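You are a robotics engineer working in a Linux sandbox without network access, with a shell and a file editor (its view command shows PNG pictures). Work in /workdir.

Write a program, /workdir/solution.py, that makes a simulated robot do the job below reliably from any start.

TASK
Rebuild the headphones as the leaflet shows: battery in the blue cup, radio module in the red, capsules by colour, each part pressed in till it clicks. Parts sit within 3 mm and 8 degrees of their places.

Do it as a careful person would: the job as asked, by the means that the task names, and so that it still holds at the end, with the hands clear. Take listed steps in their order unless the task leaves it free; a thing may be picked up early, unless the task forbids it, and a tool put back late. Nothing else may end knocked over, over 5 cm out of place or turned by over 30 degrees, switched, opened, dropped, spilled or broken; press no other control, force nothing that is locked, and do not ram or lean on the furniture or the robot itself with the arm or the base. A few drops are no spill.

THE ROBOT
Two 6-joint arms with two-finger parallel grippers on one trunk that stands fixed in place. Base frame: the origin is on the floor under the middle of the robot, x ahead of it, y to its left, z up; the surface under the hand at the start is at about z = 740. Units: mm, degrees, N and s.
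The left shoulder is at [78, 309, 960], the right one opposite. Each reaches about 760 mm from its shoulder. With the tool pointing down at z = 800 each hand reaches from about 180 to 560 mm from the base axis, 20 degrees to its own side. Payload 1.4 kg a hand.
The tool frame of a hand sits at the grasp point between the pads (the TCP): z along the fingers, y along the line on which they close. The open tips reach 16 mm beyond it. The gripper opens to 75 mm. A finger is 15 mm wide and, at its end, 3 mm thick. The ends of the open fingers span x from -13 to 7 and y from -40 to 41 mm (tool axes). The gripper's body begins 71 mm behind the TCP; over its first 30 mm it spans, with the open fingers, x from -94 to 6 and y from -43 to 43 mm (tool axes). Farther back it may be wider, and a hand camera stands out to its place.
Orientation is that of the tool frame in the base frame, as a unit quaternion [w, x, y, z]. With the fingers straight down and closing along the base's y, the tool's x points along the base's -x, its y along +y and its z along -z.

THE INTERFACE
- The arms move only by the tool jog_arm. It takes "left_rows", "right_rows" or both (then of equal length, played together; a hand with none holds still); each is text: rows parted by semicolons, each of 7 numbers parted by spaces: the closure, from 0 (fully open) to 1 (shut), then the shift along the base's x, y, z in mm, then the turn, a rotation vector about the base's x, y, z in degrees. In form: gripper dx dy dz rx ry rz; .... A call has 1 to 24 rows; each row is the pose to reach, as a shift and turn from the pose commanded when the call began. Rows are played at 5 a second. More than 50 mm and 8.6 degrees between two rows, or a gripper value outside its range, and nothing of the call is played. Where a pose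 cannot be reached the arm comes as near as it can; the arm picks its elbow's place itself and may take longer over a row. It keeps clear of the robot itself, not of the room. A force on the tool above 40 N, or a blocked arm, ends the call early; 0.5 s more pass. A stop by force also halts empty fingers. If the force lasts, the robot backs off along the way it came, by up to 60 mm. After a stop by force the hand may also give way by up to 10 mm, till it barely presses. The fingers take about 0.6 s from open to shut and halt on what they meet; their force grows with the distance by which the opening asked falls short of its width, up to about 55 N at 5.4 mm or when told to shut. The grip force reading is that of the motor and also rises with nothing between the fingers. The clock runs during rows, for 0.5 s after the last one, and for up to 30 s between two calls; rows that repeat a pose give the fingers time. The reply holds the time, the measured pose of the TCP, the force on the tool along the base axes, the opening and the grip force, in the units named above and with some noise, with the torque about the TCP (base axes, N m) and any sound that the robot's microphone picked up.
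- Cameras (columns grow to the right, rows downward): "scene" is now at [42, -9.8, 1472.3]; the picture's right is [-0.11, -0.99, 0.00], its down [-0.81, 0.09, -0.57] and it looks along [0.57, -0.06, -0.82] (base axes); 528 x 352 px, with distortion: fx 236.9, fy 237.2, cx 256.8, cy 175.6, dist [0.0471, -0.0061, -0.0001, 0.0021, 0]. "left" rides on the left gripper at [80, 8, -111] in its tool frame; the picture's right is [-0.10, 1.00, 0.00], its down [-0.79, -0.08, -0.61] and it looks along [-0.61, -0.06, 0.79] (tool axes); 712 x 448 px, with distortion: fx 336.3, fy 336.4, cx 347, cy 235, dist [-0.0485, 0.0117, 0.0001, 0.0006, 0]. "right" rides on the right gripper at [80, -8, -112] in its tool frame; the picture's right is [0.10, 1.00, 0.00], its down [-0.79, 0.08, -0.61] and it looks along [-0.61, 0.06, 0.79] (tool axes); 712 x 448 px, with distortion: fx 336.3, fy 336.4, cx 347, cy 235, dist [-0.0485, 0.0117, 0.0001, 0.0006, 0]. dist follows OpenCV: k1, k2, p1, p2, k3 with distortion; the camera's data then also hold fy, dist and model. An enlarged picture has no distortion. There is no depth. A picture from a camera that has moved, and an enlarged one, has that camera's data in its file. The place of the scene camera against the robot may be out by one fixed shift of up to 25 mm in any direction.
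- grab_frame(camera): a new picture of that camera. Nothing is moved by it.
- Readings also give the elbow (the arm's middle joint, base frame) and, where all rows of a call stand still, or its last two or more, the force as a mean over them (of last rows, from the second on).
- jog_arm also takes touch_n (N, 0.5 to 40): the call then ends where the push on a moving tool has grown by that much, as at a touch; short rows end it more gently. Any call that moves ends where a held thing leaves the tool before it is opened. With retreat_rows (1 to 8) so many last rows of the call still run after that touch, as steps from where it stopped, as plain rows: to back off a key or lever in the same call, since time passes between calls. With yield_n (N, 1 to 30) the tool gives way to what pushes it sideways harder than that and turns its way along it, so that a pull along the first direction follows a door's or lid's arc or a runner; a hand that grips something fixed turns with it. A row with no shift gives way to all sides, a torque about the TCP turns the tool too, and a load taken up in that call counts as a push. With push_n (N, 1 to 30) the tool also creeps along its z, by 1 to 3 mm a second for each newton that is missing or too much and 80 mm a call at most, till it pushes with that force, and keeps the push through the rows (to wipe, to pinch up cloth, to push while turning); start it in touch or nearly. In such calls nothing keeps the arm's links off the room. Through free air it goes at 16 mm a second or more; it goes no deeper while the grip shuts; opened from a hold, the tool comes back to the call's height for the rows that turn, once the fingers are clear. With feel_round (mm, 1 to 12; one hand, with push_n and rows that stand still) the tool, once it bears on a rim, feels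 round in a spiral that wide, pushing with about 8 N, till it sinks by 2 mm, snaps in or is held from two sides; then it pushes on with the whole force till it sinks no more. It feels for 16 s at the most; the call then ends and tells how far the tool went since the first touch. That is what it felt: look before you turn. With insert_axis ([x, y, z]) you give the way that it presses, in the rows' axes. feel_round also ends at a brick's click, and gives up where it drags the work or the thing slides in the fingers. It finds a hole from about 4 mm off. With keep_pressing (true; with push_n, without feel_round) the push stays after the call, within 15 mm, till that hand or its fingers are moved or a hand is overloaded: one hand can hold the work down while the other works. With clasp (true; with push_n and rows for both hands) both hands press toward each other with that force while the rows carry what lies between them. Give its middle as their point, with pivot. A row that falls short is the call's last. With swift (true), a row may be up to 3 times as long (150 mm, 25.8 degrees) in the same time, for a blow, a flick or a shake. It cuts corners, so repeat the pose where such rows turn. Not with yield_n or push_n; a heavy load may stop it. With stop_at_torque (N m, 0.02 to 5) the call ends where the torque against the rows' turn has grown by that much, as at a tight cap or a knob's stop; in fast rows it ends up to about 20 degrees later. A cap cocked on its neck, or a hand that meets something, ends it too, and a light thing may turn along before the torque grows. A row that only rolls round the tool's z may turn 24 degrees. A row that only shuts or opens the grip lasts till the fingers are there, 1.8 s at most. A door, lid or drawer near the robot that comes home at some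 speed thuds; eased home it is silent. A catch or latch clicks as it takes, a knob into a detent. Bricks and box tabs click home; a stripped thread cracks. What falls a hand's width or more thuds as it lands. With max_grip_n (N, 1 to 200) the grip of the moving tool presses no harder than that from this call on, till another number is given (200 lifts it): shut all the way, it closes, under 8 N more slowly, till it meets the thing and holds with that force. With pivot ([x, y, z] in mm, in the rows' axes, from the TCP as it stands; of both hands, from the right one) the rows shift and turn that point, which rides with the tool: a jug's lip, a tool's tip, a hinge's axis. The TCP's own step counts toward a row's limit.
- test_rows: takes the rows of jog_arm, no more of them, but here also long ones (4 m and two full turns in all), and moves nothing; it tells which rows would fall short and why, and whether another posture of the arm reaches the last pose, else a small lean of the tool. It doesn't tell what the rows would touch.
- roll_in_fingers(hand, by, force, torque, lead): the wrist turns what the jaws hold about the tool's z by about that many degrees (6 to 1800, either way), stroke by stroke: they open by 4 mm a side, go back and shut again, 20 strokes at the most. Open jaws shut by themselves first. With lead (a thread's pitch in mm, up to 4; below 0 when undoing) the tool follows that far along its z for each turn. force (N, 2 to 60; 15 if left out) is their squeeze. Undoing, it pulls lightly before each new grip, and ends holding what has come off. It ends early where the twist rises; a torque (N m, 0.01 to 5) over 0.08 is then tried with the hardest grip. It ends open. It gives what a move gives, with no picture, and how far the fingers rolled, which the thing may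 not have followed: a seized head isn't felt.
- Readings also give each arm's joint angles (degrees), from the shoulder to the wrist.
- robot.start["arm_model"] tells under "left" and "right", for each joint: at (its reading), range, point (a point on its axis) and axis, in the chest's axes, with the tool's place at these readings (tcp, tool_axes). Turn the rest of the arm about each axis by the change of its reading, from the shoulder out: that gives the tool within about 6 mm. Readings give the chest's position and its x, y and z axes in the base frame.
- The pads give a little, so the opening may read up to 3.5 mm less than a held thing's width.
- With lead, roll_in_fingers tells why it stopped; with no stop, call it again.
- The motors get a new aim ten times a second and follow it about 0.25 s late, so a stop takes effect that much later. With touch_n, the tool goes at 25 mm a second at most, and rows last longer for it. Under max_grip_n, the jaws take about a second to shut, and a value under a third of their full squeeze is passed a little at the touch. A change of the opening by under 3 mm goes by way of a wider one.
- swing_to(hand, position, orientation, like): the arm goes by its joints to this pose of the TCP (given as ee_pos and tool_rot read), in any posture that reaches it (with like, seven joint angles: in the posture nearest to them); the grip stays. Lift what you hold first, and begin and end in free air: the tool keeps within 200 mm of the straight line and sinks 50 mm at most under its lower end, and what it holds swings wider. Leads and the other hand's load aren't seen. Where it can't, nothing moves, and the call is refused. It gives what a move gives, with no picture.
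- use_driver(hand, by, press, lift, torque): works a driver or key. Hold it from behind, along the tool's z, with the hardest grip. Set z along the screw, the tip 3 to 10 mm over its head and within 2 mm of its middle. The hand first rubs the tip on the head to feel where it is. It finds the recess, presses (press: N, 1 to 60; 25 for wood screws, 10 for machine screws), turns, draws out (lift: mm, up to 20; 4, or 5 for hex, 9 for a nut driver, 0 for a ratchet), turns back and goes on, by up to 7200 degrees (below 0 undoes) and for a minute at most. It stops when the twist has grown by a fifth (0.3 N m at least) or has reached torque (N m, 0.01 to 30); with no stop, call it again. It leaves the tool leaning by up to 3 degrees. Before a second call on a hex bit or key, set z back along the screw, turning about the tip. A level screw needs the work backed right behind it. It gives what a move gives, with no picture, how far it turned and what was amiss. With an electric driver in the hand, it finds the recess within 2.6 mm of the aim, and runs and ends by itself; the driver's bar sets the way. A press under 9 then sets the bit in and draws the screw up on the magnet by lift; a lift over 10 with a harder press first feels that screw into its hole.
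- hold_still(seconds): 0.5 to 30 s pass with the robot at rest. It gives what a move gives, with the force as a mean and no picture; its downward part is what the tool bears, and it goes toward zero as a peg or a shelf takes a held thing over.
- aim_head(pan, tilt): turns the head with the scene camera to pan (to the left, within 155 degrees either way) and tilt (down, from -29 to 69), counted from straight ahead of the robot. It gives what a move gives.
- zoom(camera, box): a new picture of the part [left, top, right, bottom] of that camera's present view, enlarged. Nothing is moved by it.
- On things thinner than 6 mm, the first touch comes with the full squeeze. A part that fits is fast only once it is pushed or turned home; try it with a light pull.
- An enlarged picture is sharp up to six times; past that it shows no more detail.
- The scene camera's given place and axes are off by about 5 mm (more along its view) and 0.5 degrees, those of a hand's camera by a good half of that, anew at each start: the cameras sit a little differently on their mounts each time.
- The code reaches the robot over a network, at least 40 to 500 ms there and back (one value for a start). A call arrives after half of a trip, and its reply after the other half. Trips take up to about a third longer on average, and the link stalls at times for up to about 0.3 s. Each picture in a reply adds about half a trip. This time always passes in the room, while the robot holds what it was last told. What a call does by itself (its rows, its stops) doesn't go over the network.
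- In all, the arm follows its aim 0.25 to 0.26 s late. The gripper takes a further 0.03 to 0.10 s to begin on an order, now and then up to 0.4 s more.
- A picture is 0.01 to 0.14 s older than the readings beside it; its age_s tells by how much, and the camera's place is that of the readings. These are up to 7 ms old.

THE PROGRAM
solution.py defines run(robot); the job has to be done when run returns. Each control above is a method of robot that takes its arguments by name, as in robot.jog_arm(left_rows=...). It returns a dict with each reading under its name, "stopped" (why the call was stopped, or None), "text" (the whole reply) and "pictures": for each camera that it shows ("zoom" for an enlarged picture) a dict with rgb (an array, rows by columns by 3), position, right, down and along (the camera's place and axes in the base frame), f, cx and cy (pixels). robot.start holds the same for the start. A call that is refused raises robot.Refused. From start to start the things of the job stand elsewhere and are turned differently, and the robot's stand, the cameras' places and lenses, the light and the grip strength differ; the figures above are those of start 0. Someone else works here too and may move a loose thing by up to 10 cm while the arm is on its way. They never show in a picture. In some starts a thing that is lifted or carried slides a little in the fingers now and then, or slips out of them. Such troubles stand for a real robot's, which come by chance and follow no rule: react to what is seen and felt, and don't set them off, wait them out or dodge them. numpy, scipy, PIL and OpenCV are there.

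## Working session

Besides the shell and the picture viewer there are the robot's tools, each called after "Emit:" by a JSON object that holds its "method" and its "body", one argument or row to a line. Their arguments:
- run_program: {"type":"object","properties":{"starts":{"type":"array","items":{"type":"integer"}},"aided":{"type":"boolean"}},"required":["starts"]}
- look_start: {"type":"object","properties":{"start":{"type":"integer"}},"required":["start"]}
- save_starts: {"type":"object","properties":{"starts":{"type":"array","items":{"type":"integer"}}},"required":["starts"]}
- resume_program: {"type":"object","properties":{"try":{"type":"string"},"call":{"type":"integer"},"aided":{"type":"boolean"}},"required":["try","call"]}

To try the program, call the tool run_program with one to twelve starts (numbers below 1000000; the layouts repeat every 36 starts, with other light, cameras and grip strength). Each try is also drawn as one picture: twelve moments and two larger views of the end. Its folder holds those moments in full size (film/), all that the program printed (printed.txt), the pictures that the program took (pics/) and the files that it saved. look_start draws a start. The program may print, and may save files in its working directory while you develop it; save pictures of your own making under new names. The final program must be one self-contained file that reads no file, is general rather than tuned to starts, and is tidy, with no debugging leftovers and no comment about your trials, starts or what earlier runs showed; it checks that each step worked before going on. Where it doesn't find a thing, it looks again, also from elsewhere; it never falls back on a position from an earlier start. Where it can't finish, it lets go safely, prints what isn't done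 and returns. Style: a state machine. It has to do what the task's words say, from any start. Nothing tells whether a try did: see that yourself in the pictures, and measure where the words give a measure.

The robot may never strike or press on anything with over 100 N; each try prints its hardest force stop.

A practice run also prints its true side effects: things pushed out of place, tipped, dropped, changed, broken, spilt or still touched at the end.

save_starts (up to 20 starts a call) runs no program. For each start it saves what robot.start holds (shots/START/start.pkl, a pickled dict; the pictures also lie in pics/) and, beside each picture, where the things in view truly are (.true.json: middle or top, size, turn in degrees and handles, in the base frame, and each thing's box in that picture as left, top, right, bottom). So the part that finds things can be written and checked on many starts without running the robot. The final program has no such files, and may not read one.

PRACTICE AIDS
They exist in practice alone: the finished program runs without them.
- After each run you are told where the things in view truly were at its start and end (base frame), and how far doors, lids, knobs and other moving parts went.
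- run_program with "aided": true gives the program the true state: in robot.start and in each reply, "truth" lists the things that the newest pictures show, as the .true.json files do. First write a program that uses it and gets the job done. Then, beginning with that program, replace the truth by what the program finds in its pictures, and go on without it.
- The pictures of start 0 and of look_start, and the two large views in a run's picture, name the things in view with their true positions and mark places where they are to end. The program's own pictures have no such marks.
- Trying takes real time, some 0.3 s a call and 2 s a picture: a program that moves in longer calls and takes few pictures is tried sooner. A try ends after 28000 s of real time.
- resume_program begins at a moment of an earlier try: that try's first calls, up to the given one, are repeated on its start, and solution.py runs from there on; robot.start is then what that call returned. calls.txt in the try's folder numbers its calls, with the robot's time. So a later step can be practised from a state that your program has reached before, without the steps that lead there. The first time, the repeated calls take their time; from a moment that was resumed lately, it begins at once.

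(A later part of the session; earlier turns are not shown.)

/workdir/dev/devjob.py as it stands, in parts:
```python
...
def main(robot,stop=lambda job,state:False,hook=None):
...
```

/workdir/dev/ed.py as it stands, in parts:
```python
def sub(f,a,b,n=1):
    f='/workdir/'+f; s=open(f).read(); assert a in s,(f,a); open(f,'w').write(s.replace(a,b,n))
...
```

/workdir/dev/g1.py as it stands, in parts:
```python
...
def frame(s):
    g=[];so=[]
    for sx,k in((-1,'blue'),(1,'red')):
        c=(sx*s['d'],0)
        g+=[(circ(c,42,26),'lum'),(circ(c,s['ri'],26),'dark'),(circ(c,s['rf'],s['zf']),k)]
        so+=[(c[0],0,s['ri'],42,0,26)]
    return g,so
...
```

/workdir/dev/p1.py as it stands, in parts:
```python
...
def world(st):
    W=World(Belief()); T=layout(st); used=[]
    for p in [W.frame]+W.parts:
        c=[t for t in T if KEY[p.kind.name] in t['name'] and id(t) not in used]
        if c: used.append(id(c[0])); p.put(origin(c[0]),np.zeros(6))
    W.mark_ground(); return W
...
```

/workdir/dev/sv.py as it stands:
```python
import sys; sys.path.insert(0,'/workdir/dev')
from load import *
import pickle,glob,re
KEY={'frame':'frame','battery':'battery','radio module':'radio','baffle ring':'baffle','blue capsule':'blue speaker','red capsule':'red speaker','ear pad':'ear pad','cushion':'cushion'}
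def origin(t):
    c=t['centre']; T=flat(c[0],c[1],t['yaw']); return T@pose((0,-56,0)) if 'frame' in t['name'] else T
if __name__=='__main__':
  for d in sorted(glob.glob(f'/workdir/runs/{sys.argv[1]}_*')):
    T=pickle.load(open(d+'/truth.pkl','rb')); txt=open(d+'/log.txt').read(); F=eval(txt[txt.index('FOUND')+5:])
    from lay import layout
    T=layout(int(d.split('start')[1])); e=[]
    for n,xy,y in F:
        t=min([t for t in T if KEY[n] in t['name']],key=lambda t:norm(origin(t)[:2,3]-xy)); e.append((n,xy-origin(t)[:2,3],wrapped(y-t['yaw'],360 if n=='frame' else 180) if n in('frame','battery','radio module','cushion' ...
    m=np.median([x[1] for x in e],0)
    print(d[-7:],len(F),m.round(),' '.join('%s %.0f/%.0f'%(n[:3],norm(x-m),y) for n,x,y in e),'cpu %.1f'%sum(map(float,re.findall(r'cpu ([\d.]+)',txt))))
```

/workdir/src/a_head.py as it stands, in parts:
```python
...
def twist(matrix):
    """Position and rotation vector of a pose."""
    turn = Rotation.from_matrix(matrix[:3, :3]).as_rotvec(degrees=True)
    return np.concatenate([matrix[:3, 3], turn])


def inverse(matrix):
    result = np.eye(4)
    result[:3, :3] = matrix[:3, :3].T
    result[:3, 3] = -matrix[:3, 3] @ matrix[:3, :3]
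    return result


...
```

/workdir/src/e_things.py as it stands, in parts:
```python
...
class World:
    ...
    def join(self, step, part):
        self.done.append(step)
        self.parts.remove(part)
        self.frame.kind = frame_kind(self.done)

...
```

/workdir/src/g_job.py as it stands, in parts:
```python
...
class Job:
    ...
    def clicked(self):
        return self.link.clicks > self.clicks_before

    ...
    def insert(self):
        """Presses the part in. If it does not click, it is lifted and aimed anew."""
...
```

```bash
cd /workdir; cat src/g_job.py; cat dev/devjob.py dev/devlog.py; cat dev/ed.py dev/off.py
```

```text
# ---------------------------------------------------------------------------- the job

VANTAGE = pose((45, 0, -105))
GRIPPED = np.array([1.5, 0.7, 0.5, 0.7, 0.7, 1.5])
STAYED = np.array([0.2, 0.1, 0.1, 0.1, 0.2, 0.2])
SLID = np.array([6.0, 1.0, 4.0, 1.0, 10.0, 2.0])
TOUCHED = np.array([2.0, 2.0, 0, 0, 0, 1.5])
SET_DOWN = np.array([6, 6, 0.05, 0.05, 0.05, 6])
PLANS_PER_STEP, LOOKS_PER_GRIP, PRESSES_PER_GRIP = 20, 18, 2


class Job:
    """The state machine. Each state is a method that returns the next state, or None at the end."""

    def __init__(self, robot):
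        self.link, self.belief = Link(robot), Belief()
        self.head = Head(self.link, self.belief)
        self.arms = {side: Arm(self.link, side, self.belief) for side in SIDES}
        self.world = World(self.belief)
        self.planner = Planner(self.world)
        self.steps = [step for stage in STAGES for step in stage]
        self.arm = self.move = self.held = self.target = None
        self.plans = self.looks = self.presses = self.clicks_before = 0
        self.surveyed = False

    # ------------------------------------------------------------------------ helpers

    def use(self, side):
        """Makes one arm the working one, with the other out of the way."""
        for arm in self.arms.values():
            if arm.side != side:
                arm.park()
        self.arm = self.arms[side]

    def survey(self):
        for arm in self.arms.values():
            arm.park()
        self.world.survey(self.head, self.head.shoot())

    def view(self, point, sides=tuple(SIDES), yaws=None, turn=0, detail=None):
        """Takes a hand's picture of a point on the table, along one of the yaws or turn off the arm's line."""
        options = []
        for side in sides:
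            line_of_arm = np.degrees(np.arctan2(*(point - shoulder(side))[1::-1]))
            for yaw, pitch, back in product(yaws or [line_of_arm + turn], (5, 15, 25), (0, 40, 80, 120)):
                tool = tool_pose(point, yaw, pitch) @ VANTAGE @ pose((back, 0, 0))
                tool[2, 3] = max(tool[2, 3], TABLE + 100)
                options.append((reach_costs(side, tool) + pitch / 25 + back / 40, side, tool))
        cost, side, tool = min(options, key=lambda option: option[0])
        if not np.isfinite(cost):
            return None
        self.use(side)
        self.arm.closure = 0.0
        self.arm.travel(tool)
        return self.arm.shoot(detail)

    def missing(self):
        """The thing that the next step needs and that is not found, or None."""
        parts = [part for part in self.world.parts if part.kind is self.steps[0].kind]
        if not self.world.frame.found:
            return self.world.frame
        return None if any(part.found for part in parts) else parts[0]

    def see_held(self, shot, spreads=STAYED):
        """Checks how the part sits in the fingers, finds it anew if it slid, and hides what is behind it."""
        kind, expected = self.move.thing.kind, inverse(self.arm.mount) @ self.held
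        axes = in_axes(self.held) @ carried(self.held[:3, 3] - (0, 0, TIP - 5))
        near, far = (axes @ np.diag(each ** 2) @ axes.T for each in (spreads, SLID))
        fit = shot.best_fit(kind.shape, [expected], 3 * spreads[0], expected, near)
        if not fit.good(0.7, 12):
            steps = self.world.random.multivariate_normal(np.zeros(6), far, 30)
            other = shot.best_fit(kind.shape, [expected @ pose(step[:3], step[3:]) for step in steps], 9, expected, far)
            if other.score > fit.score + 0.15:
                fit = other
        if fit.good(0.5, 12):
            self.held = self.arm.mount @ fit.pose
            shot.covers.append(apply(fit.pose, kind.hull()))
        return fit.good(0.5, 12)

    def holding(self):
        return -5 < self.arm.opening - self.move.width < 4

    def clicked(self):
        return self.link.clicks > self.clicks_before

    def destination(self, frame):
        """The tool's pose that puts the held part at its goal, with the frame at this pose."""
        move = self.move
        goal = frame @ move.goal if move.step else move.goal
        if not move.thing.kind.period:
            goal = goal @ pose(turn=(0, 0, -yaw_of(inverse(move.hold @ self.held))))
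        return goal @ inverse(self.held)

    def let_go(self):
        """Opens the fingers, still bearing down a little, and takes them straight up."""
        arm = self.arm
        if arm.lag > 14:
            arm.shift((0, 0, arm.lag - 12, 0, 0, 0), 8)
        arm.set_opening(max(arm.opening, self.move.opening))
        arm.go(raised(arm.tool, HOVER), 10)
        self.held = None

    def press_down(self):
        """Lowers the tool to its target, feels round if it is held up, and presses till the part clicks."""
        arm, spirals = self.arm, [3.5, 5.0, 5.0, 6.5]
        self.belief.loosen(self.world.frame.slots, TOUCHED)
        for _ in range(40):
            rest = gap(arm.tool, self.target)
            if self.clicked() or arm.lag > 40:
                break
            if arm.lag > 10 and rest[2] < -0.5 and spirals:
                moved = arm.shift([*rest[:2], 0, 0, 0, 0]) and (self.clicked() or arm.stir(spirals.pop(0)))
            else:
                moved = arm.shift([*(0.6 * rest[:2] * (arm.lag < 6)), -max(2, arm.lag / 3), 0, 0, 0])
            if not moved:
                break

    # ------------------------------------------------------------------------ states: finding

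    def set_up(self):
        """Finds the things with the scene camera."""
        for pan, tilt in ((0, 57), (20, 50), (-20, 50)):
            self.link.call("aim_head", pan=pan, tilt=tilt)
            self.survey()
            if self.world.frame.found:
                self.world.mark_ground()
                return self.calibrate
        return self.give_up

    def calibrate(self):
        """Each hand looks at the frame from three sides, which shows the errors of its arm."""
        world = self.world
        for side in SIDES:
            measured = False
            for turn in (0, 45, -45):
                shot = self.view(apply(world.frame.pose, (0, 40, 15)), [side], turn=turn)
                if shot:
                    measured = measured or self.arm.measure_mount(shot)
                    world.confirm(self.arm, shot, world.frame)
                    world.glance(self.arm, shot, world.frame)
        return self.plan

    def plan(self):
        if not self.steps:
            return self.finish
        self.plans += 1
        if self.plans > PLANS_PER_STEP:
            return self.give_up
        if self.missing():
            return self.scan if self.surveyed else self.hunt
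        if self.steps[0].kind is CUSHION and not self.world.parts[0].oriented:
            return self.find_slot
        self.world.mark_ground()
        self.move = self.planner.next_move(self.steps)
        if not self.move:
            self.planner.forget_failures()
        return self.approach if self.move else self.hunt

    def hunt(self):
        """Looks over the whole table with the scene camera."""
        self.survey()
        self.surveyed = True
        return self.plan

    def scan(self):
        """Looks for the missing thing with the hands' cameras: where it was last, then all over the table."""
        world, thing = self.world, self.missing()
        last = thing.pose[:2, 3]
        grid = np.array(list(product(range(280, 760, 130), range(-260, 261, 130))), float)
        grid = grid[depth_in(world.ground, grid) > -30]
        self.surveyed = False
        for spot, turn in [(last, 0), (last, 45)] + [(spot, 0) for spot in grid[np.argsort(norm(grid - last))]]:
            shot = self.view(np.append(spot, TABLE + 15), turn=turn)
            if shot and world.search(self.arm, shot, thing, spot, 130):
                break
        return self.plan

    def find_slot(self):
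        """Looks at an end of the cushion to learn on which side its slot lies."""
        cushion = self.world.parts[0]
        middle, yaw = apply(cushion.pose, (0, 0, 13)), yaw_of(cushion.pose)
        shot = self.view(middle, yaws=[yaw + turn for turn in (0, 180, 20, -20, 160, -160)], detail=middle)
        if shot and self.world.look(self.arm, shot, cushion):
            self.world.orient(self.arm, shot, cushion)
        return self.plan

    # ------------------------------------------------------------------------ states: taking

    def approach(self):
        """Brings the open hand over the thing, and from there just over its top."""
        move, thing = self.move, self.move.thing
        self.use(move.side)
        arm, planned = self.arm, thing.pose
        arm.closure = 1 - move.opening / FULL_OPENING
        arm.travel(raised(planned @ move.hold, HOVER))
        for low in (True, False):
            shot = arm.shoot()
            if not self.world.look(arm, shot, thing):
                return self.plan
            self.surveyed = False
            self.world.glance(arm, shot, thing)
            moved = gap(planned, thing.pose)
            if norm(moved[:2]) > 15 or abs(moved[5]) > 10:
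                return self.plan
            if low:
                arm.go(raised(thing.pose @ move.hold, 23))
        return self.grasp

    def grasp(self):
        """Lowers the fingers round the thing, or into it, and shuts them."""
        arm, move = self.arm, self.move
        grip = move.thing.pose @ move.hold
        rest = arm.settle(grip)
        if norm(rest[:2]) < 4 and abs(rest[2]) < 5 or not move.width and norm(rest[:3]) < 10:
            arm.set_opening(0)
            if self.holding():
                self.held = inverse(move.hold)
                self.held[[0, 2], 3] = (inverse(arm.tool) @ move.thing.pose)[[0, 2], 3]
                self.looks, self.presses, self.clicks_before = 0, 0, self.link.clicks
                return self.drag if move.thing is self.world.frame or not move.width else self.lift
        self.planner.failures[move.side].append(grip)
        self.let_go()
        return self.plan

    def drag(self):
        """Slides the thing over the table."""
        arm, move, world = self.arm, self.move, self.world
        middle = pose((0, 56, 0))
        path = between(move.thing.pose @ middle, move.goal @ middle) @ inverse(middle)
        touched = min(world.done, key=lambda step: norm(step.seat[:3, 3] - move.hold[:3, 3]), default=None)
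        arm.play([arm.reading_for(raised(place @ move.hold, -2 if move.width else 0)) for place in path], (8, 2.5))
        move.thing.put(level(arm.tool @ self.held), SET_DOWN)
        self.let_go()
        if self.link.clicks < self.clicks_before and touched:
            world.part_from(touched)
            self.steps.insert(0, touched)
        return self.review

    def review(self):
        """Looks where the thing that was let go has come to lie."""
        self.world.look(self.arm, self.arm.shoot(), self.move.thing)
        return self.plan

    def lift(self):
        """Lifts the part a little, and looks how it sits in the fingers."""
        self.move.thing.found = False
        self.arm.go(raised(self.arm.tool, 20), 6)
        if not self.holding():
            return self.recover
        return self.carry if self.see_held(self.arm.shoot(), GRIPPED) else self.put_back

    def carry(self):
        """Takes the part over its goal, just clear of the others."""
        height = self.world.obstacles()[:, 3].max(initial=TABLE + self.world.frame.kind.height) + 16
        self.target = self.destination(self.world.frame.pose)
        above = raised(self.target, height - (self.target @ self.held)[2, 3])
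        self.arm.travel(above, above[2, 3])
        if not self.holding():
            return self.recover
        return self.align if self.move.step else self.set_down

    # ------------------------------------------------------------------------ states: placing

    def align(self):
        """Brings the part just over its seat, as the hand's camera sees both."""
        arm, world, frame = self.arm, self.world, self.world.frame
        if not self.holding():
            return self.recover
        self.looks += 1
        shot = arm.shoot()
        if self.looks > LOOKS_PER_GRIP or not (self.see_held(shot) and world.look(arm, shot, frame)):
            return self.put_back
        self.target = self.destination(arm.tool @ arm.mount @ frame.sighting)
        above = raised(self.target, self.move.thing.kind.entry + 5)
        rest = gap(arm.tool, above)
        if norm(rest[:2]) < 2.5 and abs(rest[2]) < 4 and norm(rest[3:]) < 1.5:
            return self.insert
        if norm(rest[:2]) > 15 or norm(rest[3:]) > 6:
            return self.carry if np.isfinite(reach_costs(arm.side, above)) else self.put_back
        if norm(rest[:2]) > 5:
            arm.shift(rest * (1, 1, 0, 1, 1, 1), 8)
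        else:
            arm.settle(above, 1.5)
        return self.align

    def insert(self):
        """Presses the part in. If it does not click, it is lifted and aimed anew."""
        arm = self.arm
        self.press_down()
        self.presses += 1
        if self.clicked():
            self.let_go()
            return self.inspect
        if not self.holding():
            return self.recover
        arm.play([arm.read], (8, 3))
        arm.go(raised(self.target, self.move.thing.kind.entry + 8), 4)
        return self.align if self.presses < PRESSES_PER_GRIP else self.put_back

    def inspect(self):
        """Checks that the part has not come out again, and that it is not seen off its place."""
        arm, world, part, frame = self.arm, self.world, self.move.thing, self.world.frame
        part.put(frame.pose @ self.move.goal, ON_SEAT)
        shot = arm.shoot()
        seen = world.confirm(arm, shot, part)
        shot.covers.append(apply(world.expect(arm, part)[0], part.kind.hull()))
        off = np.zeros(6)
        if world.confirm(arm, shot, frame) and seen:
            off = twist(inverse(frame.sighting @ self.move.goal) @ part.sighting)
        self.off = off
        if self.clicked() and norm(off[:3]) < 3 and norm(off[3:]) < 8:
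            world.join(self.steps.pop(0), part)
            self.plans = 0
        return self.plan

    def put_back(self):
        """Gives up this grip, and lays the part on the table to take it anew."""
        if not self.holding():
            return self.recover
        self.planner.failures[self.move.side].append(self.destination(self.world.frame.pose))
        self.move = self.planner.lay_aside(self.move)
        return self.carry

    def set_down(self):
        arm = self.arm
        arm.go(raised(self.target, 8), 6)
        if arm.lag < 12:
            arm.settle(raised(self.target, -2))
        self.move.thing.put(level(arm.tool @ self.held), SET_DOWN)
        self.let_go()
        return self.review

    def recover(self):
        """The part has left the fingers, and is looked for under the hand."""
        thing = self.move.thing
        thing.put(level(self.arm.tool @ self.held), ON_TABLE)
        thing.found = thing.oriented = False
        self.let_go()
        self.surveyed = True
        return self.plan

    # ------------------------------------------------------------------------ states: ending

    def finish(self):
        for arm in self.arms.values():
            arm.park()
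        print("The headphones are rebuilt.")

    def give_up(self):
        for arm in self.arms.values():
            arm.park()
        print("Not done:", ", ".join(step.kind.name for step in self.steps))


def run(robot):
    job = Job(robot)
    state = job.set_up
    while state:
        state = state()
"""dev-only runner: logs states and compares with truth"""
import sys; sys.path.insert(0,'/workdir/dev')
import load, devlog, pickle, time, traceback
from load import *
from sv import KEY,origin
def tr(L,name): return [t for t in L.truth if KEY[name] in t['name'] or (name=='frame' and t['name'].endswith('headphones'))]
def main(robot,stop=lambda job,state:False,hook=None):
    L=devlog.install(vars(load),robot); job=Job(L); L.job=job
    sh=Job.see_held
    def see_held(self,shot,*a):
        old=self.held; cov=list(shot.covers); ok=sh(self,shot,*a); f=shot.last
        L.p('    held',ok,'share %.2f n %d'%(f.share,f.count),'change',gap(old,self.held).round(1),'vs nominal',gap(inverse(self.move.hold),self.held).round(1))
        c=shot.covers; shot.covers=cov; L.draw(shot,self.move.thing.kind.shape,f.pose,(255,0,255)); shot.covers=c
        L.recs.append((L.n,'held '+self.move.thing.kind.name,f.pose,cov,f.share))
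        return ok
    Job.see_held=see_held
    mm=Arm.measure_mount
    def measure_mount(self,shot):
        ok=mm(self,shot); L.p('    mount',ok,gap(self.given_mount,self.mount).round(2)); return ok
    Arm.measure_mount=measure_mount
    pl=Arm.play; job.pressing=False
    def play(self,*a,**k):
        r=pl(self,*a,**k)
        if job.pressing: L.p('        rest',gap(self.tool,job.target).round(1),'lag',gap(self.aim,self.read)[:3].round(1))
        return r
    Arm.play=play
    pd=Job.press_down
    def press_down(self):
        job.pressing=True; pd(self); job.pressing=False
    Job.press_down=press_down
    if hook: hook(L,job)
    state=job.set_up; t0=time.time()
    try:
        while state and not stop(job,state):
            m=job.move
            L.p('STATE',state.__name__,'real %.0f'%(time.time()-t0),*((m.side,m.thing.kind.name,m.width,'pitch %.0f'%(np.degrees(np.arccos(-m.hold[2,2]))*(1 if m.hold[2,0]<=1e-6 else -1)),m.step and m.step.cup,'' if m.step else gap(m.thing.pose,m.goal).round()) if state.__name__=='approach' else ()))
            name=state.__name__; state=state()
            if name in('inspect',):
                L.p('    CLICKED',job.clicked(),'off',job.off.round(1))
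                F=[t for t in L.truth if 'frame' in t['name'] or t['name'].endswith('headphones')]
                for t in L.truth:
                    if F and (KEY[job.move.thing.kind.name] in t['name'] or t is F[0]) and any(k in t['name'] for k in list(KEY.values())+['headphones']) and norm(np.subtract(t['centre'],F[0]['centre']))<125:
                        L.p('    TRUTH',t['name'],t['centre'],t.get('yaw'),t.get('tilt'),t.get('foot_top_z'),apply(inverse(origin(F[0])),t['centre']).round(1))
    except Exception:
        L.p(traceback.format_exc()); print(traceback.format_exc()[-600:])
    pickle.dump(L.recs,open('recs.pkl','wb'))
    L.p('END real %.0f cpu %.0f'%(time.time()-t0,time.process_time()-L.t0))
"""dev-only: logs calls, overlays and truth; never part of the final program"""
import pickle,time,os,json
import numpy as np, cv2
class Log:
    def __init__(s,robot,G):
        s._r=robot; s.start=robot.start; s.Refused=robot.Refused; s.n=0; s.f=open('log.txt','w'); s.truth=robot.start.get('truth',[]); s.G=G; s.clock=0; s.recs=[]; s.t0=time.process_time()
        os.makedirs('ov',exist_ok=True)
    def p(s,*a): print(*a,file=s.f,flush=True)
    def __getattr__(s,name):
        fn=getattr(s._r,name)
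        def call(**k):
            s.n+=1; r=fn(**k)
            if r.get('pictures'): s.truth=r.get('truth',s.truth)
            if name=='jog_arm':
                h='left' if 'left_rows' in k else 'right'; rows=k[h+'_rows'].split(';'); s.clock=r['clock']
                extra=[l for l in r['text'].split('\n') if not l.startswith(('left','right','clock','chest','head','truth','stops so','stopped in'))]+['SHORT '+l[l.index('('):] for l in r['text'].split('\n') if 'out of reach' in l]
                s.p('  #%d t%.0f %s n%d [%s]'%(s.n,r['clock'],h[0],len(rows),' '.join('%.2f'%float(x) if i==0 else '%.1f'%float(x) for i,x in enumerate(rows[-1].split()))),{a:b for a,b in k.items() if 'rows' not in a} or '',r[h+'_ee_pos'],'F',r[h+'_wrist_force'],'o',r[h+'_opening'],r['stopped'] or '',extra or '')
            elif name not in('zoom','hold_still'): s.p('  #%d'%s.n,name,*k.values())
            return r
        return call
def install(G,robot):
    L=Log(robot,G); Shot=G['Shot']; World=G['World']; twist=G['twist']; inverse=G['inverse']
    def draw(shot,shape,T,col):
        if len(shot.views)>2: return
        if not hasattr(shot,'im'): shot.im=np.clip(shot.views[0].rgb,0,255).astype(np.uint8)[...,::-1].copy(); shot.n=L.n
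        for view,P,px,n,c,s in Shot(shot.views[:1],shot.covers).edges(shape,T):
            for u in px: cv2.circle(shot.im,tuple(np.round(u*8).astype(int)),6,col,-1,cv2.LINE_AA,3)
        cv2.imwrite('ov/%04d.jpg'%shot.n,shot.im,[1,88])
    L.draw=draw
    bf=Shot.best_fit
    def best_fit(self,shape,*a):
        f=bf(self,shape,*a); self.last=f; return f
    Shot.best_fit=best_fit
    cf=World.confirm
    def confirm(self,eye,shot,thing,*a):
        e=self.expect(eye,thing)[0]; old=self.surprise; sur=[-1]
        def sp(*b): sur[0]=old(*b); return sur[0]
        self.surprise=sp; ok=cf(self,eye,shot,thing,*a); del self.surprise; f=shot.last
        if not a or sur[0]>12 or a[0]==0.65: L.p('    confirm',thing.kind.name,ok,'share %.2f n %d chi %.0f'%(f.share,f.count,sur[0]),twist(inverse(e)@f.pose).round(1),'at',thing.pose[:3,3].round(1),'%.1f'%G['yaw_of'](thing.pose))
        L.recs.append((L.n,thing.kind.name+(str(len(self.done)) if thing is self.frame else ''),f.pose,list(shot.covers),f.share))
        draw(shot,thing.kind.shape,f.pose,(0,255,0) if ok else (0,0,255)); return ok
    World.confirm=confirm
    se=World.search
    def search(self,eye,shot,thing,*a):
        t=time.process_time(); ok=se(self,eye,shot,thing,*a)
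        L.p('    search',thing.kind.name,ok,'at',thing.pose[:3,3].round(1),'%.1f'%G['yaw_of'](thing.pose),'cpu %.1f'%(time.process_time()-t))
        if ok: draw(shot,thing.kind.shape,self.expect(eye,thing)[0],(255,255,0))
        return ok
    World.search=search
    return L
def sub(f,a,b,n=1):
    f='/workdir/'+f; s=open(f).read(); assert a in s,(f,a); open(f,'w').write(s.replace(a,b,n))
def span(f,a,b,new):
    f='/workdir/'+f; s=open(f).read(); i=s.index(a); j=s.index(b,i+1) if b else len(s); open(f,'w').write(s[:i]+new+s[j:])
A,B,C,D,E,F,G=['src/'+n+'.py' for n in 'a_head b_shapes c_vision d_arm e_things f_plan g_job'.split()]
import sys; sys.path.insert(0,'/workdir/dev')
import load
from load import *
import json,glob,pickle
from PIL import Image
def getpic(f):
    p=json.load(open(f[:-4]+'.json')); p['rgb']=np.array(Image.open(f).convert('RGB')); return p
class FakeHead:
    def __init__(s,d,first=0):
        s.fs=[f for f in sorted(glob.glob(d+'/pics/*.png'),key=lambda f:int(f.split('/')[-1].split('_')[0])) if 'scene' in f or 'zoom' in f]
        z=[i for i,f in enumerate(s.fs) if 'zoom' in f]; s.i=z[first*4]-1
    def grab_frame(s,camera): s.i+=1; return {'pictures':{'scene':getpic(s.fs[s.i-1])}}
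    def zoom(s,camera,box): s.i+=1; return {'pictures':{'zoom':getpic(s.fs[s.i-1])}}
def over(view,shape,T,im,col=(0,255,0),k=1,covers=()):
    for v,P,px,n,c,s in Shot([view],covers).edges(shape,T):
        for u in px: cv2.circle(im,tuple(np.round(((u+.5)*k-.5)*8).astype(int)),6,col,-1,cv2.LINE_AA,3)
    return im
def rgb8(v,k=1): return cv2.resize(np.clip(v.rgb,0,255).astype(np.uint8),None,fx=k,fy=k,interpolation=cv2.INTER_CUBIC)
```

```bash
cd /workdir; cat dev/load.py; cat > dev/build.py <<'E'
"""concatenates src into solution.py"""
import glob
s=''.join(open(f).read() for f in sorted(glob.glob('/workdir/src/[a-z]_*.py')))
open('/workdir/solution.py','w').write(s)
print(len(s.split('\n')),'lines')
E
cat > dev/devsol.sh <<'E'
cat > /workdir/solution.py <<'F'
import sys; sys.path.insert(0,'/workdir/dev')
import devjob
def run(robot): devjob.main(robot)
F
E
cd dev; python3 - <<'E'
from ed import *
sub(G,"        self.off = off\n","")
sub('dev/devjob.py',"L.p('    CLICKED',job.clicked(),'off',job.off.round(1))","L.p('    CLICKED',job.clicked(),'off',twist(inverse(job.world.frame.sighting @ job.move.goal) @ job.move.thing.sighting).round(1) if job.move.thing.sighting is not None else None)")
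E
python3 build.py; cat x2.py; grep DROP ../runs/028_*/log.txt | cut -c1-220
```

```text
import glob as _g
exec(compile(''.join(open(_f).read() for _f in sorted(_g.glob('/workdir/src/[a-z]_*.py'))),'/workdir/dev/_all.py','exec'))
np.set_printoptions(precision=2,suppress=True,linewidth=200)
1705 lines
"""forced drops, for pictures of fallen parts"""
from devjob import *
import os
def hook(L,job):
    x0=robot_x=L.start['left_ee_pos'][0]
    fr=[t for t in L.start['truth'] if 'frame' in t['name']][0]['centre']
    k={492:0,486:1,468:2,469:3,514:4,504:0,503:2,451:0}[int(fr[0])]
    rs=np.random.default_rng(int(fr[0])); data=[]; cnt={}
    stage=lambda s:[i for i,g in enumerate(STAGES) if s in g][0]
    carry=Job.carry
    def drop(self):
        step=self.steps[0]; arm=self.arm; thing=self.move.thing; W=self.world
        if stage(step)<k or not self.move.step and stage(step)<4: return carry(self)
        height=W.obstacles()[:,3].max(initial=TABLE+W.frame.kind.height)+16
        over=stage(step)==k and self.move.step
        if over:
            T=self.destination(W.frame.pose); T=pose((*rs.normal(0,12 if k==0 else 16,2),0))@T
        else:
            pl,cr=self.planner.spare_places(thing); c=np.array([flat(*p[:2,3],yaw_of(thing.pose)) for p in pl])
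            cost=hand_costs(arm.side,c@self.move.hold)+2*cr+abs(norm(c[:,:2,3]-thing.pose[:2,3])-80)/30
            T=c[cost.argmin()]@inverse(self.held)
        above=raised(T,height-(T@self.held)[2,3])
        d=unit((above[:3,3]-arm.tool[:3,3])*(1,1,0))
        arm.travel(pose(-60*d)@above,above[2,3])
        cl=1-(self.move.width+7)/75
        rows=';'.join('%.2f %.1f %.1f 0 0 0 0'%(1 if i<1 else cl,*(d[:2]*28*min(i+1,4))) for i in range(7))
        r=self.link.call('jog_arm',**{arm.side+'_rows':rows}); arm.note(r); arm.aim=arm.read
        self.let_go(); P=level(above@inverse(self.move.hold)); thing.put(P,ON_TABLE)
        views=[]
        for turn in (0,50,-50):
            shot=self.view(P[:3,3]+15*UP,turn=turn)
            if shot:
                W.glance(self.arm,shot,thing); views.append((L.n,self.arm.camera()[0],shot.covers))
        tt=min(tr(L,thing.kind.name),key=lambda t:norm(np.subtract(t['centre'][:2],P[:2,3]))+99*(t['centre'][2]>760 and stage(step)>k),default=None)
        L.p('DROP',thing.kind.name,'over' if over else 'table',P[:2,3].round(),views[0][0],[(t['centre'],t.get('tilt'),t.get('foot_top_z')) for t in tr(L,thing.kind.name)])
        data.append(dict(kind=thing.kind.name,near=P,views=views,truth=tr(L,thing.kind.name),frame=W.frame.pose,done=len(W.done),ground=W.ground,others=[(p.kind.name,p.pose) for p in W.parts if p is not thing and p.found]))
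        pickle.dump(data,open('drops.pkl','wb'))
        cnt[thing]=cnt.get(thing,0)+1
        if not over and tt and tt.get('tilt',0)<5 and tt['centre'][2]<755 and cnt[thing]<(4 if thing.kind.name in('cushion','blue capsule','red capsule') else 1) and W.look(self.arm,shot,thing): self.plans=0; return self.plan
        self.steps.pop(0); self.plans=0; W.parts.remove(thing)
        if tt: g=Thing(Kind('junk',thing.kind.shape,[],0,[(0,0,thing.kind.posts[0][2]+10,tt['foot_top_z'][1]-740)],[]),self.belief); g.put(flat(*tt['centre'][:2]),np.zeros(6)); W.parts.append(g)
        return self.plan
    drop.__name__='carry'; Job.carry=drop
../runs/028_start58/log.txt:DROP battery over [464.  64.] 52 [([325.0, 79.0, 746.0], 0, [740.0, 753.0])]
../runs/028_start58/log.txt:DROP radio module over [468. -69.] 79 [([431.0, -165.0, 746.0], 0, [740.0, 753.0])]
../runs/028_start58/log.txt:DROP baffle ring table [446. 240.] 105 [([406.0, 263.0, 748.0], 0, [740.0, 756.0]), ([414.0, -247.0, 748.0], 0, [740.0, 756.0])]
../runs/028_start58/log.txt:DROP baffle ring table [ 469. -253.] 131 [([406.0, 263.0, 748.0], 0, [740.0, 756.0]), ([424.0, -243.0, 748.0], 0, [740.0, 756.0])]
../runs/028_start58/log.txt:DROP blue capsule table [420. 162.] 158 [([412.0, 163.0, 748.0], 0, [740.0, 757.0])]
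../runs/028_start58/log.txt:DROP blue capsule table [333. 158.] 183 [([370.0, 152.0, 748.0], 0, [740.0, 757.0])]
../runs/028_start58/log.txt:DROP blue capsule table [468. 169.] 208 [([425.0, 167.0, 748.0], 0, [740.0, 757.0])]
../runs/028_start58/log.txt:DROP blue capsule table [330. 168.] 233 [([337.0, 175.0, 748.0], 0, [740.0, 757.0])]
../runs/028_start58/log.txt:DROP red capsule table [ 327. -138.] 260 [([298.0, -140.0, 748.0], 0, [740.0, 757.0])]
../runs/028_start58/log.txt:DROP red capsule table [ 326. -160.] 285 [([327.0, -138.0, 748.0], 0, [740.0, 757.0])]
../runs/028_start58/log.txt:DROP red capsule table [ 325. -134.] 310 [([335.0, -171.0, 748.0], 0, [740.0, 757.0])]
../runs/028_start58/log.txt:DROP red capsule table [ 294. -132.] 338 [([325.0, -166.0, 748.0], 0, [740.0, 757.0])]
../runs/028_start58/log.txt:DROP ear pad table [570. 200.] 369 [([596.0, 235.0, 753.0], 0, [740.0, 766.0]), ([591.0, -276.0, 753.0], 0, [740.0, 766.0])]
../runs/028_start58/log.txt:DROP ear pad table [ 589. -213.] 397 [([596.0, 235.0, 753.0], 0, [740.0, 766.0]), ([593.0, -255.0, 753.0], 0, [740.0, 766.0])]
../runs/028_start58/log.txt:DROP cushion table [360. -76.] 443 [([336.0, -43.0, 753.0], 0, [740.0, 767.0])]
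../runs/028_start58/log.txt:DROP cushion table [300. -28.] 467 [([324.0, -32.0, 751.0], 90, [740.0, 763.0])]
../runs/028_start72/log.txt:DROP battery over [413.  37.] 52 [([424.0, 49.0, 754.0], 14, [744.0, 765.0])]
../runs/028_start72/log.txt:DROP radio module over [427. -86.] 80 [([405.0, -32.0, 746.0], 180, [740.0, 753.0])]
../runs/028_start72/log.txt:DROP baffle ring table [437. 187.] 107 [([443.0, 209.0, 748.0], 0, [740.0, 756.0]), ([302.0, -152.0, 748.0], 0, [740.0, 756.0])]
../runs/028_start72/log.txt:DROP baffle ring table [ 295. -114.] 136 [([443.0, 209.0, 748.0], 0, [740.0, 756.0]), ([296.0, -147.0, 748.0], 0, [740.0, 756.0])]
../runs/028_start72/log.txt:DROP blue capsule table [352. 107.] 161 [([337.0, 141.0, 748.0], 0, [740.0, 757.0])]
../runs/028_start72/log.txt:DROP blue capsule table [325. 176.] 186 [([333.0, 135.0, 748.0], 0, [740.0, 757.0])]
../runs/028_start72/log.txt:DROP blue capsule table [314. 176.] 211 [([333.0, 142.0, 749.0], 0, [740.0, 757.0])]
../runs/028_start72/log.txt:DROP blue capsule table [351. 129.] 236 [([322.0, 153.0, 748.0], 0, [740.0, 757.0])]
../runs/028_start72/log.txt:DROP red capsule table [ 379. -267.] 263 [([347.0, -263.0, 748.0], 0, [740.0, 757.0])]
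../runs/028_start72/log.txt:DROP red capsule table [ 423. -241.] 288 [([380.0, -247.0, 748.0], 0, [740.0, 757.0])]
../runs/028_start72/log.txt:DROP red capsule table [ 417. -272.] 313 [([381.0, -253.0, 748.0], 0, [740.0, 757.0])]
../runs/028_start72/log.txt:DROP red capsule table [ 423. -227.] 339 [([397.0, -247.0, 748.0], 0, [740.0, 757.0])]
../runs/028_start72/log.txt:DROP ear pad table [568. 158.] 367 [([569.0, 206.0, 753.0], 0, [740.0, 766.0]), ([564.0, -249.0, 753.0], 0, [740.0, 766.0])]
../runs/028_start72/log.txt:DROP ear pad table [ 541. -227.] 395 [([569.0, 206.0, 753.0], 0, [740.0, 766.0]), ([564.0, -259.0, 753.0], 0, [740.0, 766.0])]
../runs/028_start72/log.txt:DROP cushion table [285.   7.] 443 [([276.0, 26.0, 753.0], 0, [740.0, 767.0])]
../runs/028_start72/log.txt:DROP cushion table [289. -11.] 474 [([269.0, 18.0, 753.0], 0, [740.0, 767.0])]
../runs/028_start72/log.txt:DROP cushion table [290.  24.] 499 [([165.0, 0.0, 57.0], 90, [46.0, 69.0])]
../runs/028_start73/log.txt:DROP baffle ring over [426. -35.] 109 [([454.0, 6.0, 774.0], 0, [766.0, 782.0]), ([291.0, -74.0, 748.0], 0, [740.0, 756.0])]
../runs/028_start73/log.txt:DROP baffle ring over [ 432. -133.] 137 [([454.0, 6.0, 774.0], 0, [766.0, 782.0]), ([414.0, -116.0, 774.0], 0, [766.0, 782.0])]
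../runs/028_start73/log.txt:DROP blue capsule table [278.  30.] 172 [([282.0, 81.0, 748.0], 0, [740.0, 757.0])]
../runs/028_start73/log.txt:DROP blue capsule table [272.  12.] 202 [([266.0, 47.0, 748.0], 0, [740.0, 757.0])]
../runs/028_start73/log.txt:DROP blue capsule table [252. -38.] 232 [([262.0, -4.0, 748.0], 0, [740.0, 757.0])]
../runs/028_start73/log.txt:DROP blue capsule table [292.  64.] 262 [([285.0, 18.0, 748.0], 0, [740.0, 757.0])]
../runs/028_start73/log.txt:DROP red capsule table [ 348. -266.] 289 [([345.0, -305.0, 748.0], 0, [740.0, 757.0])]
../runs/028_start73/log.txt:DROP red capsule table [ 347. -242.] 314 [([341.0, -284.0, 748.0], 0, [740.0, 757.0])]
../runs/028_start73/log.txt:DROP red capsule table [ 287. -227.] 339 [([325.0, -264.0, 748.0], 0, [740.0, 757.0])]
../runs/028_start73/log.txt:DROP red capsule table [ 310. -338.] 364 [([332.0, -304.0, 748.0], 0, [740.0, 757.0])]
../runs/028_start73/log.txt:DROP ear pad table [ 585. -245.] 389 [([655.0, 166.0, 753.0], 0, [740.0, 766.0]), ([577.0, -271.0, 753.0], 0, [740.0, 766.0])]
../runs/028_start73/log.txt:DROP ear pad table [566. 156.] 417 [([613.0, 165.0, 753.0], 0, [740.0, 766.0]), ([577.0, -271.0, 753.0], 0, [740.0, 766.0])]
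../runs/028_start73/log.txt:DROP cushion table [ 373. -326.] 486 [([428.0, -328.0, 753.0], 0, [740.0, 767.0])]
../runs/028_start73/log.txt:DROP cushion table [ 339. -315.] 511 [([380.0, -329.0, 753.0], 0, [740.0, 767.0])]
../runs/028_start73/log.txt:DROP cushion table [ 321. -253.] 536 [([325.0, -236.0, 753.0], 0, [740.0, 767.0])]
../runs/028_start73/log.txt:DROP cushion table [ 321. -282.] 561 [([323.0, -244.0, 753.0], 0, [740.0, 767.0])]
../runs/028_start74/log.txt:DROP blue capsule over [407. -57.] 176 [([324.0, 14.0, 748.0], 180, [740.0, 757.0])]
../runs/028_start74/log.txt:DROP red capsule over [ 412. -168.] 205 [([349.0, -249.0, 748.0], 0, [740.0, 757.0])]
../runs/028_start74/log.txt:DROP ear pad table [469.  89.] 233 [([503.0, 88.0, 753.0], 0, [740.0, 766.0]), ([490.0, -298.0, 753.0], 0, [740.0, 766.0])]
../runs/028_start74/log.txt:DROP ear pad table [ 486. -296.] 260 [([503.0, 88.0, 753.0], 0, [740.0, 766.0]), ([507.0, -294.0, 753.0], 0, [740.0, 766.0])]
../runs/028_start74/log.txt:DROP cushion table [254. 104.] 319 [([265.0, 63.0, 753.0], 0, [740.0, 767.0])]
../runs/028_start74/log.txt:DROP cushion table [344.  60.] 349 [([301.0, 63.0, 753.0], 0, [740.0, 767.0])]
../runs/028_start74/log.txt:DROP cushion table [266.  -7.] 379 [([276.0, 28.0, 753.0], 0, [740.0, 767.0])]
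../runs/028_start74/log.txt:DROP cushion table [289. 106.] 409 [([281.0, 82.0, 753.0], 0, [740.0, 767.0])]
../runs/028_start76/log.txt:DROP ear pad over [416. 100.] 246 [([420.0, 119.0, 780.0], 42, [739.0, 822.0]), ([525.0, -186.0, 753.0], 0, [740.0, 766.0])]
../runs/028_start76/log.txt:DROP ear pad over [446. -26.] 274 [([420.0, 119.0, 780.0], 42, [739.0, 821.0]), ([429.0, -93.0, 779.0], 41, [734.0, 824.0])]
../runs/028_start76/log.txt:DROP cushion table [285. -35.] 305 [([276.0, -54.0, 753.0], 0, [740.0, 767.0])]
../runs/028_start76/log.txt:DROP cushion table [282.  18.] 331 [([273.0, -2.0, 753.0], 0, [740.0, 767.0])]
../runs/028_start76/log.txt:DROP cushion table [276.  58.] 357 [([264.0, 32.0, 753.0], 0, [740.0, 767.0])]
../runs/028_start76/log.txt:DROP cushion table [273. -43.] 387 [([262.0, -13.0, 753.0], 0, [740.0, 767.0])]
../runs/028_start79/log.txt:DROP cushion over [ 544. -237.] 335 [([506.0, -214.0, 753.0], 0, [740.0, 767.0])]
```

Emit:
{"method": "run_program", "body": {
  "starts": [109,113]
}}

```text
start 109: the program ran to its end; ended at 482 s after 348 calls; force stops 0; side effects: none; picture: runs/029_start109/film.png
truly, at the start (base frame, mm): bare headphone frame middle [486.0, -57.0, 753.0], turned -83.0 degrees; headphone battery middle [324.0, 61.0, 746.0], turned -165.0 degrees; radio module middle [466.0, -252.0, 746.0], turned 176.0 degrees; baffle ring middle [457.0, 151.0, 748.0], turned -94.0 degrees; blue speaker capsule middle [357.0, 126.0, 748.0], turned -155.0 degrees; ear pad middle [655.0, 166.0, 753.0], turned -130.0 degrees; baffle ring middle [291.0, -74.0, 748.0], turned 158.0 degrees; red speaker capsule middle [329.0, -337.0, 748.0], turned 60.0 degrees; ear pad middle [589.0, -258.0, 753.0], turned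 15.0 degrees; headband cushion middle [466.0, -328.0, 753.0], turned -167.0 degrees; wheelhouse roof middle [445.0, -472.0, 751.0], turned -70.0 degrees; wheelhouse middle [430.0, -545.0, 755.0], turned -105.0 degrees; blue tape gun middle [464.0, 349.0, 769.0], turned 10.0 degrees; deckhouse middle [575.0, -515.0, 755.0], turned -28.0 degrees
truly, at the end (base frame, mm): bare headphone frame middle [443.0, -111.0, 753.0], turned -138.0 degrees; baffle ring middle [453.0, -27.0, 769.0], turned 102.0 degrees; blue speaker capsule middle [453.0, -27.0, 778.0], turned -175.0 degrees; ear pad middle [453.0, -27.0, 788.0], turned 129.0 degrees; baffle ring middle [359.0, -111.0, 769.0], turned 54.0 degrees; red speaker capsule middle [359.0, -111.0, 778.0], turned -22.0 degrees; ear pad middle [359.0, -111.0, 788.0], turned -3.0 degrees; headband cushion middle [502.0, -177.0, 756.0], turned -138.0 degrees; brown carton right bottom flap middle [360.0, 560.0, 744.0], turned to -0.0 degrees (shut 90.0, open 0.0); brown carton back bottom flap middle [356.0, 590.0, 751.0], turned to 0.0 degrees (shut 90.0, open 0.0); wheelhouse middle [430.0, -545.0, 755.0], turned -105.0 degrees; brown carton right wall middle [440.0, 560.0, 744.0], turned to 2.0 degrees (shut 90.0, open 0.0); wheelhouse roof middle [445.0, -472.0, 751.0], turned -70.0 degrees; brown carton back wall middle [440.0, 590.0, 751.0], turned to 178.0 degrees (shut 90.0, open 0.0); brown carton front bottom flap middle [356.0, 730.0, 742.0], turned to 0.0 degrees (shut 90.0, open 0.0); brown carton left bottom flap middle [360.0, 760.0, 748.0], turned to 0.0 degrees (shut 90.0, open 0.0)
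truly, parts that move: brown carton right bottom flap turns from 90 (shut) to 0 (open) degrees: -0 at the start, -0 to -0 on the way, -0 at the end; brown carton back bottom flap turns from 90 (shut) to 0 (open) degrees: 0 at the start, 0 to 0 on the way, 0 at the end; brown carton right wall turns from 90 (shut) to 0 (open) degrees: 2 at the start, 2 to 2 on the way, 2 at the end; brown carton back wall turns from 90 (shut) to 0 (open) degrees: 178 at the start, 178 to 178 on the way, 178 at the end; brown carton right top flap turns from 90 (shut) to 0 (open) degrees: -0 at the start, -0 to -0 on the way, -0 at the end; brown carton front bottom flap turns from 90 (shut) to 0 (open) degrees: 0 at the start, 0 to 0 on the way, 0 at the end; brown carton left bottom flap turns from 90 (shut) to 0 (open) degrees: 0 at the start, 0 to 0 on the way, 0 at the end
The headphones are rebuilt.

start 113: the program ran to its end; ended at 552 s after 367 calls; force stops 0; side effects: none; picture: runs/029_start113/film.png
truly, at the start (base frame, mm): bare headphone frame middle [478.0, 28.0, 753.0], turned -83.0 degrees; headphone battery middle [234.0, 188.0, 746.0], turned -86.0 degrees; radio module middle [285.0, -23.0, 746.0], turned 115.0 degrees; baffle ring middle [403.0, 270.0, 748.0], turned -106.0 degrees; blue speaker capsule middle [293.0, 266.0, 748.0], turned 142.0 degrees; ear pad middle [535.0, 272.0, 753.0], turned -93.0 degrees; baffle ring middle [358.0, -190.0, 748.0], turned 118.0 degrees; red speaker capsule middle [251.0, -189.0, 748.0], turned 78.0 degrees; ear pad middle [482.0, -187.0, 753.0], turned -5.0 degrees; headband cushion middle [274.0, 61.0, 753.0], turned 178.0 degrees; wheelhouse roof middle [395.0, -322.0, 751.0], turned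 -70.0 degrees; wheelhouse middle [380.0, -395.0, 755.0], turned -105.0 degrees; deckhouse middle [525.0, -365.0, 755.0], turned -28.0 degrees
truly, at the end (base frame, mm): bare headphone frame middle [482.0, 29.0, 753.0], turned -85.0 degrees; baffle ring middle [420.0, 86.0, 769.0], turned 168.0 degrees; blue speaker capsule middle [420.0, 86.0, 778.0], turned 72.0 degrees; ear pad middle [420.0, 86.0, 788.0], turned -121.0 degrees; baffle ring middle [433.0, -39.0, 769.0], turned 90.0 degrees; red speaker capsule middle [433.0, -39.0, 778.0], turned 119.0 degrees; ear pad middle [433.0, -39.0, 788.0], turned -31.0 degrees; headband cushion middle [570.0, 37.0, 756.0], turned -84.0 degrees; blue tape gun middle [414.0, 499.0, 769.0], turned 10.0 degrees; wheelhouse middle [380.0, -395.0, 755.0], turned -105.0 degrees; model sea base middle [422.0, -620.0, 756.0], turned -90.0 degrees; brown carton right bottom flap middle [310.0, 710.0, 744.0], turned to -0.0 degrees (shut 90.0, open 0.0); brown carton back bottom flap middle [306.0, 740.0, 751.0], turned to 0.0 degrees (shut 90.0, open 0.0); brown carton right wall middle [390.0, 710.0, 744.0], turned to 2.0 degrees (shut 90.0, open 0.0); wheelhouse roof middle [395.0, -322.0, 751.0], turned -70.0 degrees; brown carton back wall middle [390.0, 740.0, 751.0], turned to 178.0 degrees (shut 90.0, open 0.0)
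truly, parts that move: brown carton right bottom flap turns from 90 (shut) to 0 (open) degrees: -0 at the start, -0 to -0 on the way, -0 at the end; brown carton back bottom flap turns from 90 (shut) to 0 (open) degrees: 0 at the start, 0 to 0 on the way, 0 at the end; brown carton right wall turns from 90 (shut) to 0 (open) degrees: 2 at the start, 2 to 2 on the way, 2 at the end; brown carton back wall turns from 90 (shut) to 0 (open) degrees: 178 at the start, 178 to 178 on the way, 178 at the end; brown carton back top flap turns from 90 (shut) to 0 (open) degrees: 0 at the start, 0 to 0 on the way, 0 at the end
The headphones are rebuilt.
```

View /workdir/runs/029_start109/film.png

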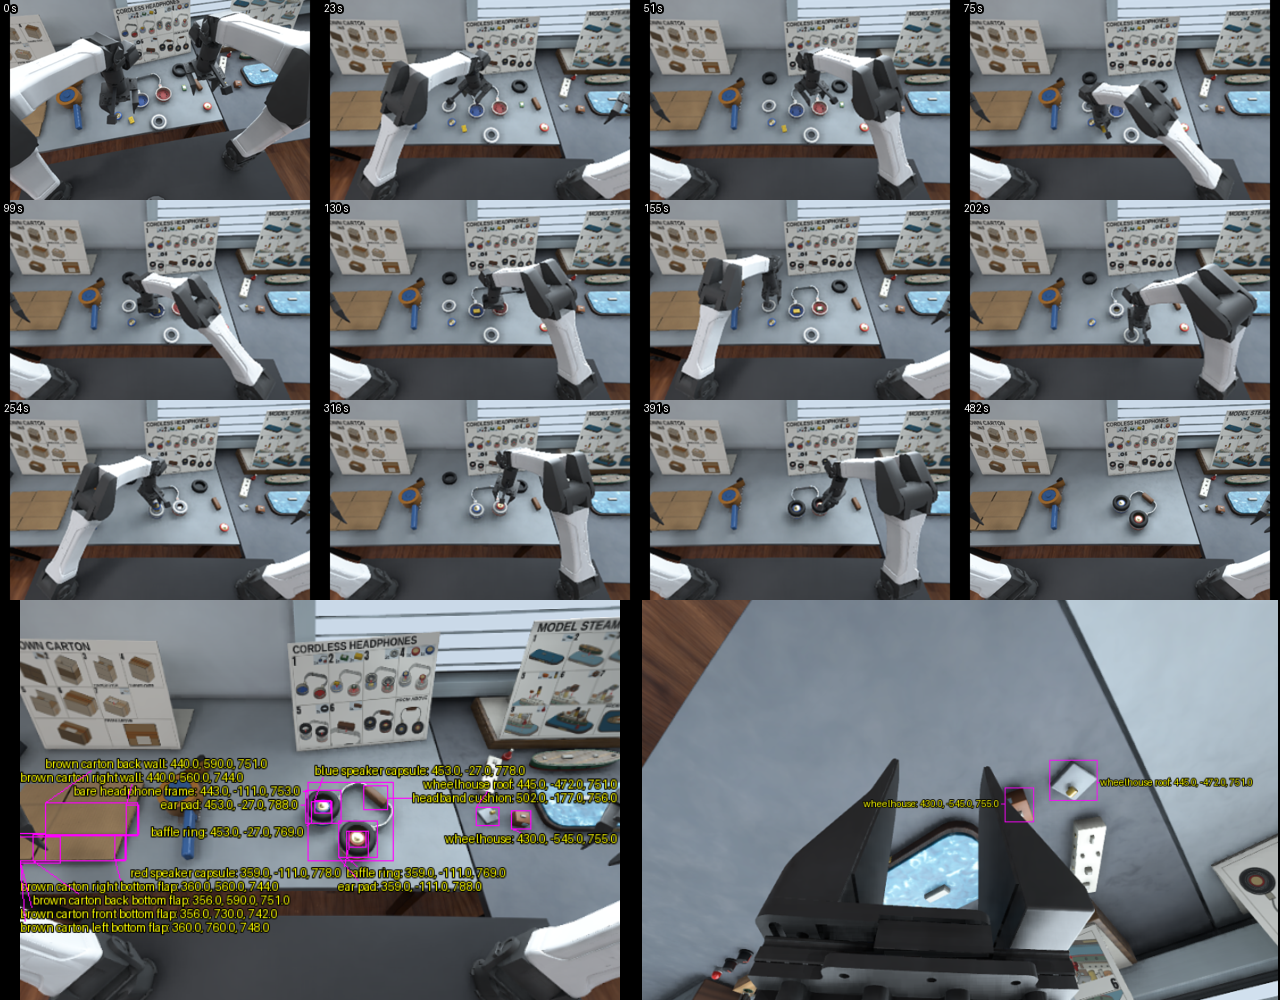

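```bash
cd /workdir; cp solution.py fallback1.py; cp -r src src_bak3; ls start0/ start0/pics; ls dev
```

```text
start0/:
pics

start0/pics:
000_left.json
000_left.png
000_right.json
000_right.png
000_scene.json
000_scene.png
__pycache__
brief.py
build.py
c1.py
deck.pkl
devjob.py
devlog.py
devsol.sh
e1.py
e1_0.pkl
e1_5.pkl
e1_7.pkl
e2.py
e3.py
e4.py
e5.py
e6.py
e7.py
e8.py
ed.py
f1.py
f2.py
g1.pkl
g1.py
g2.py
g3.py
geo.py
h1.py
k1.py
k2.py
l2.py
lay.py
lib.py
load.py
mont.py
off.py
p.py
p1.py
q1.py
s1.py
s2.py
show.sh
sv.py
tr.sh
x1.py
x2.py
y1.py
```

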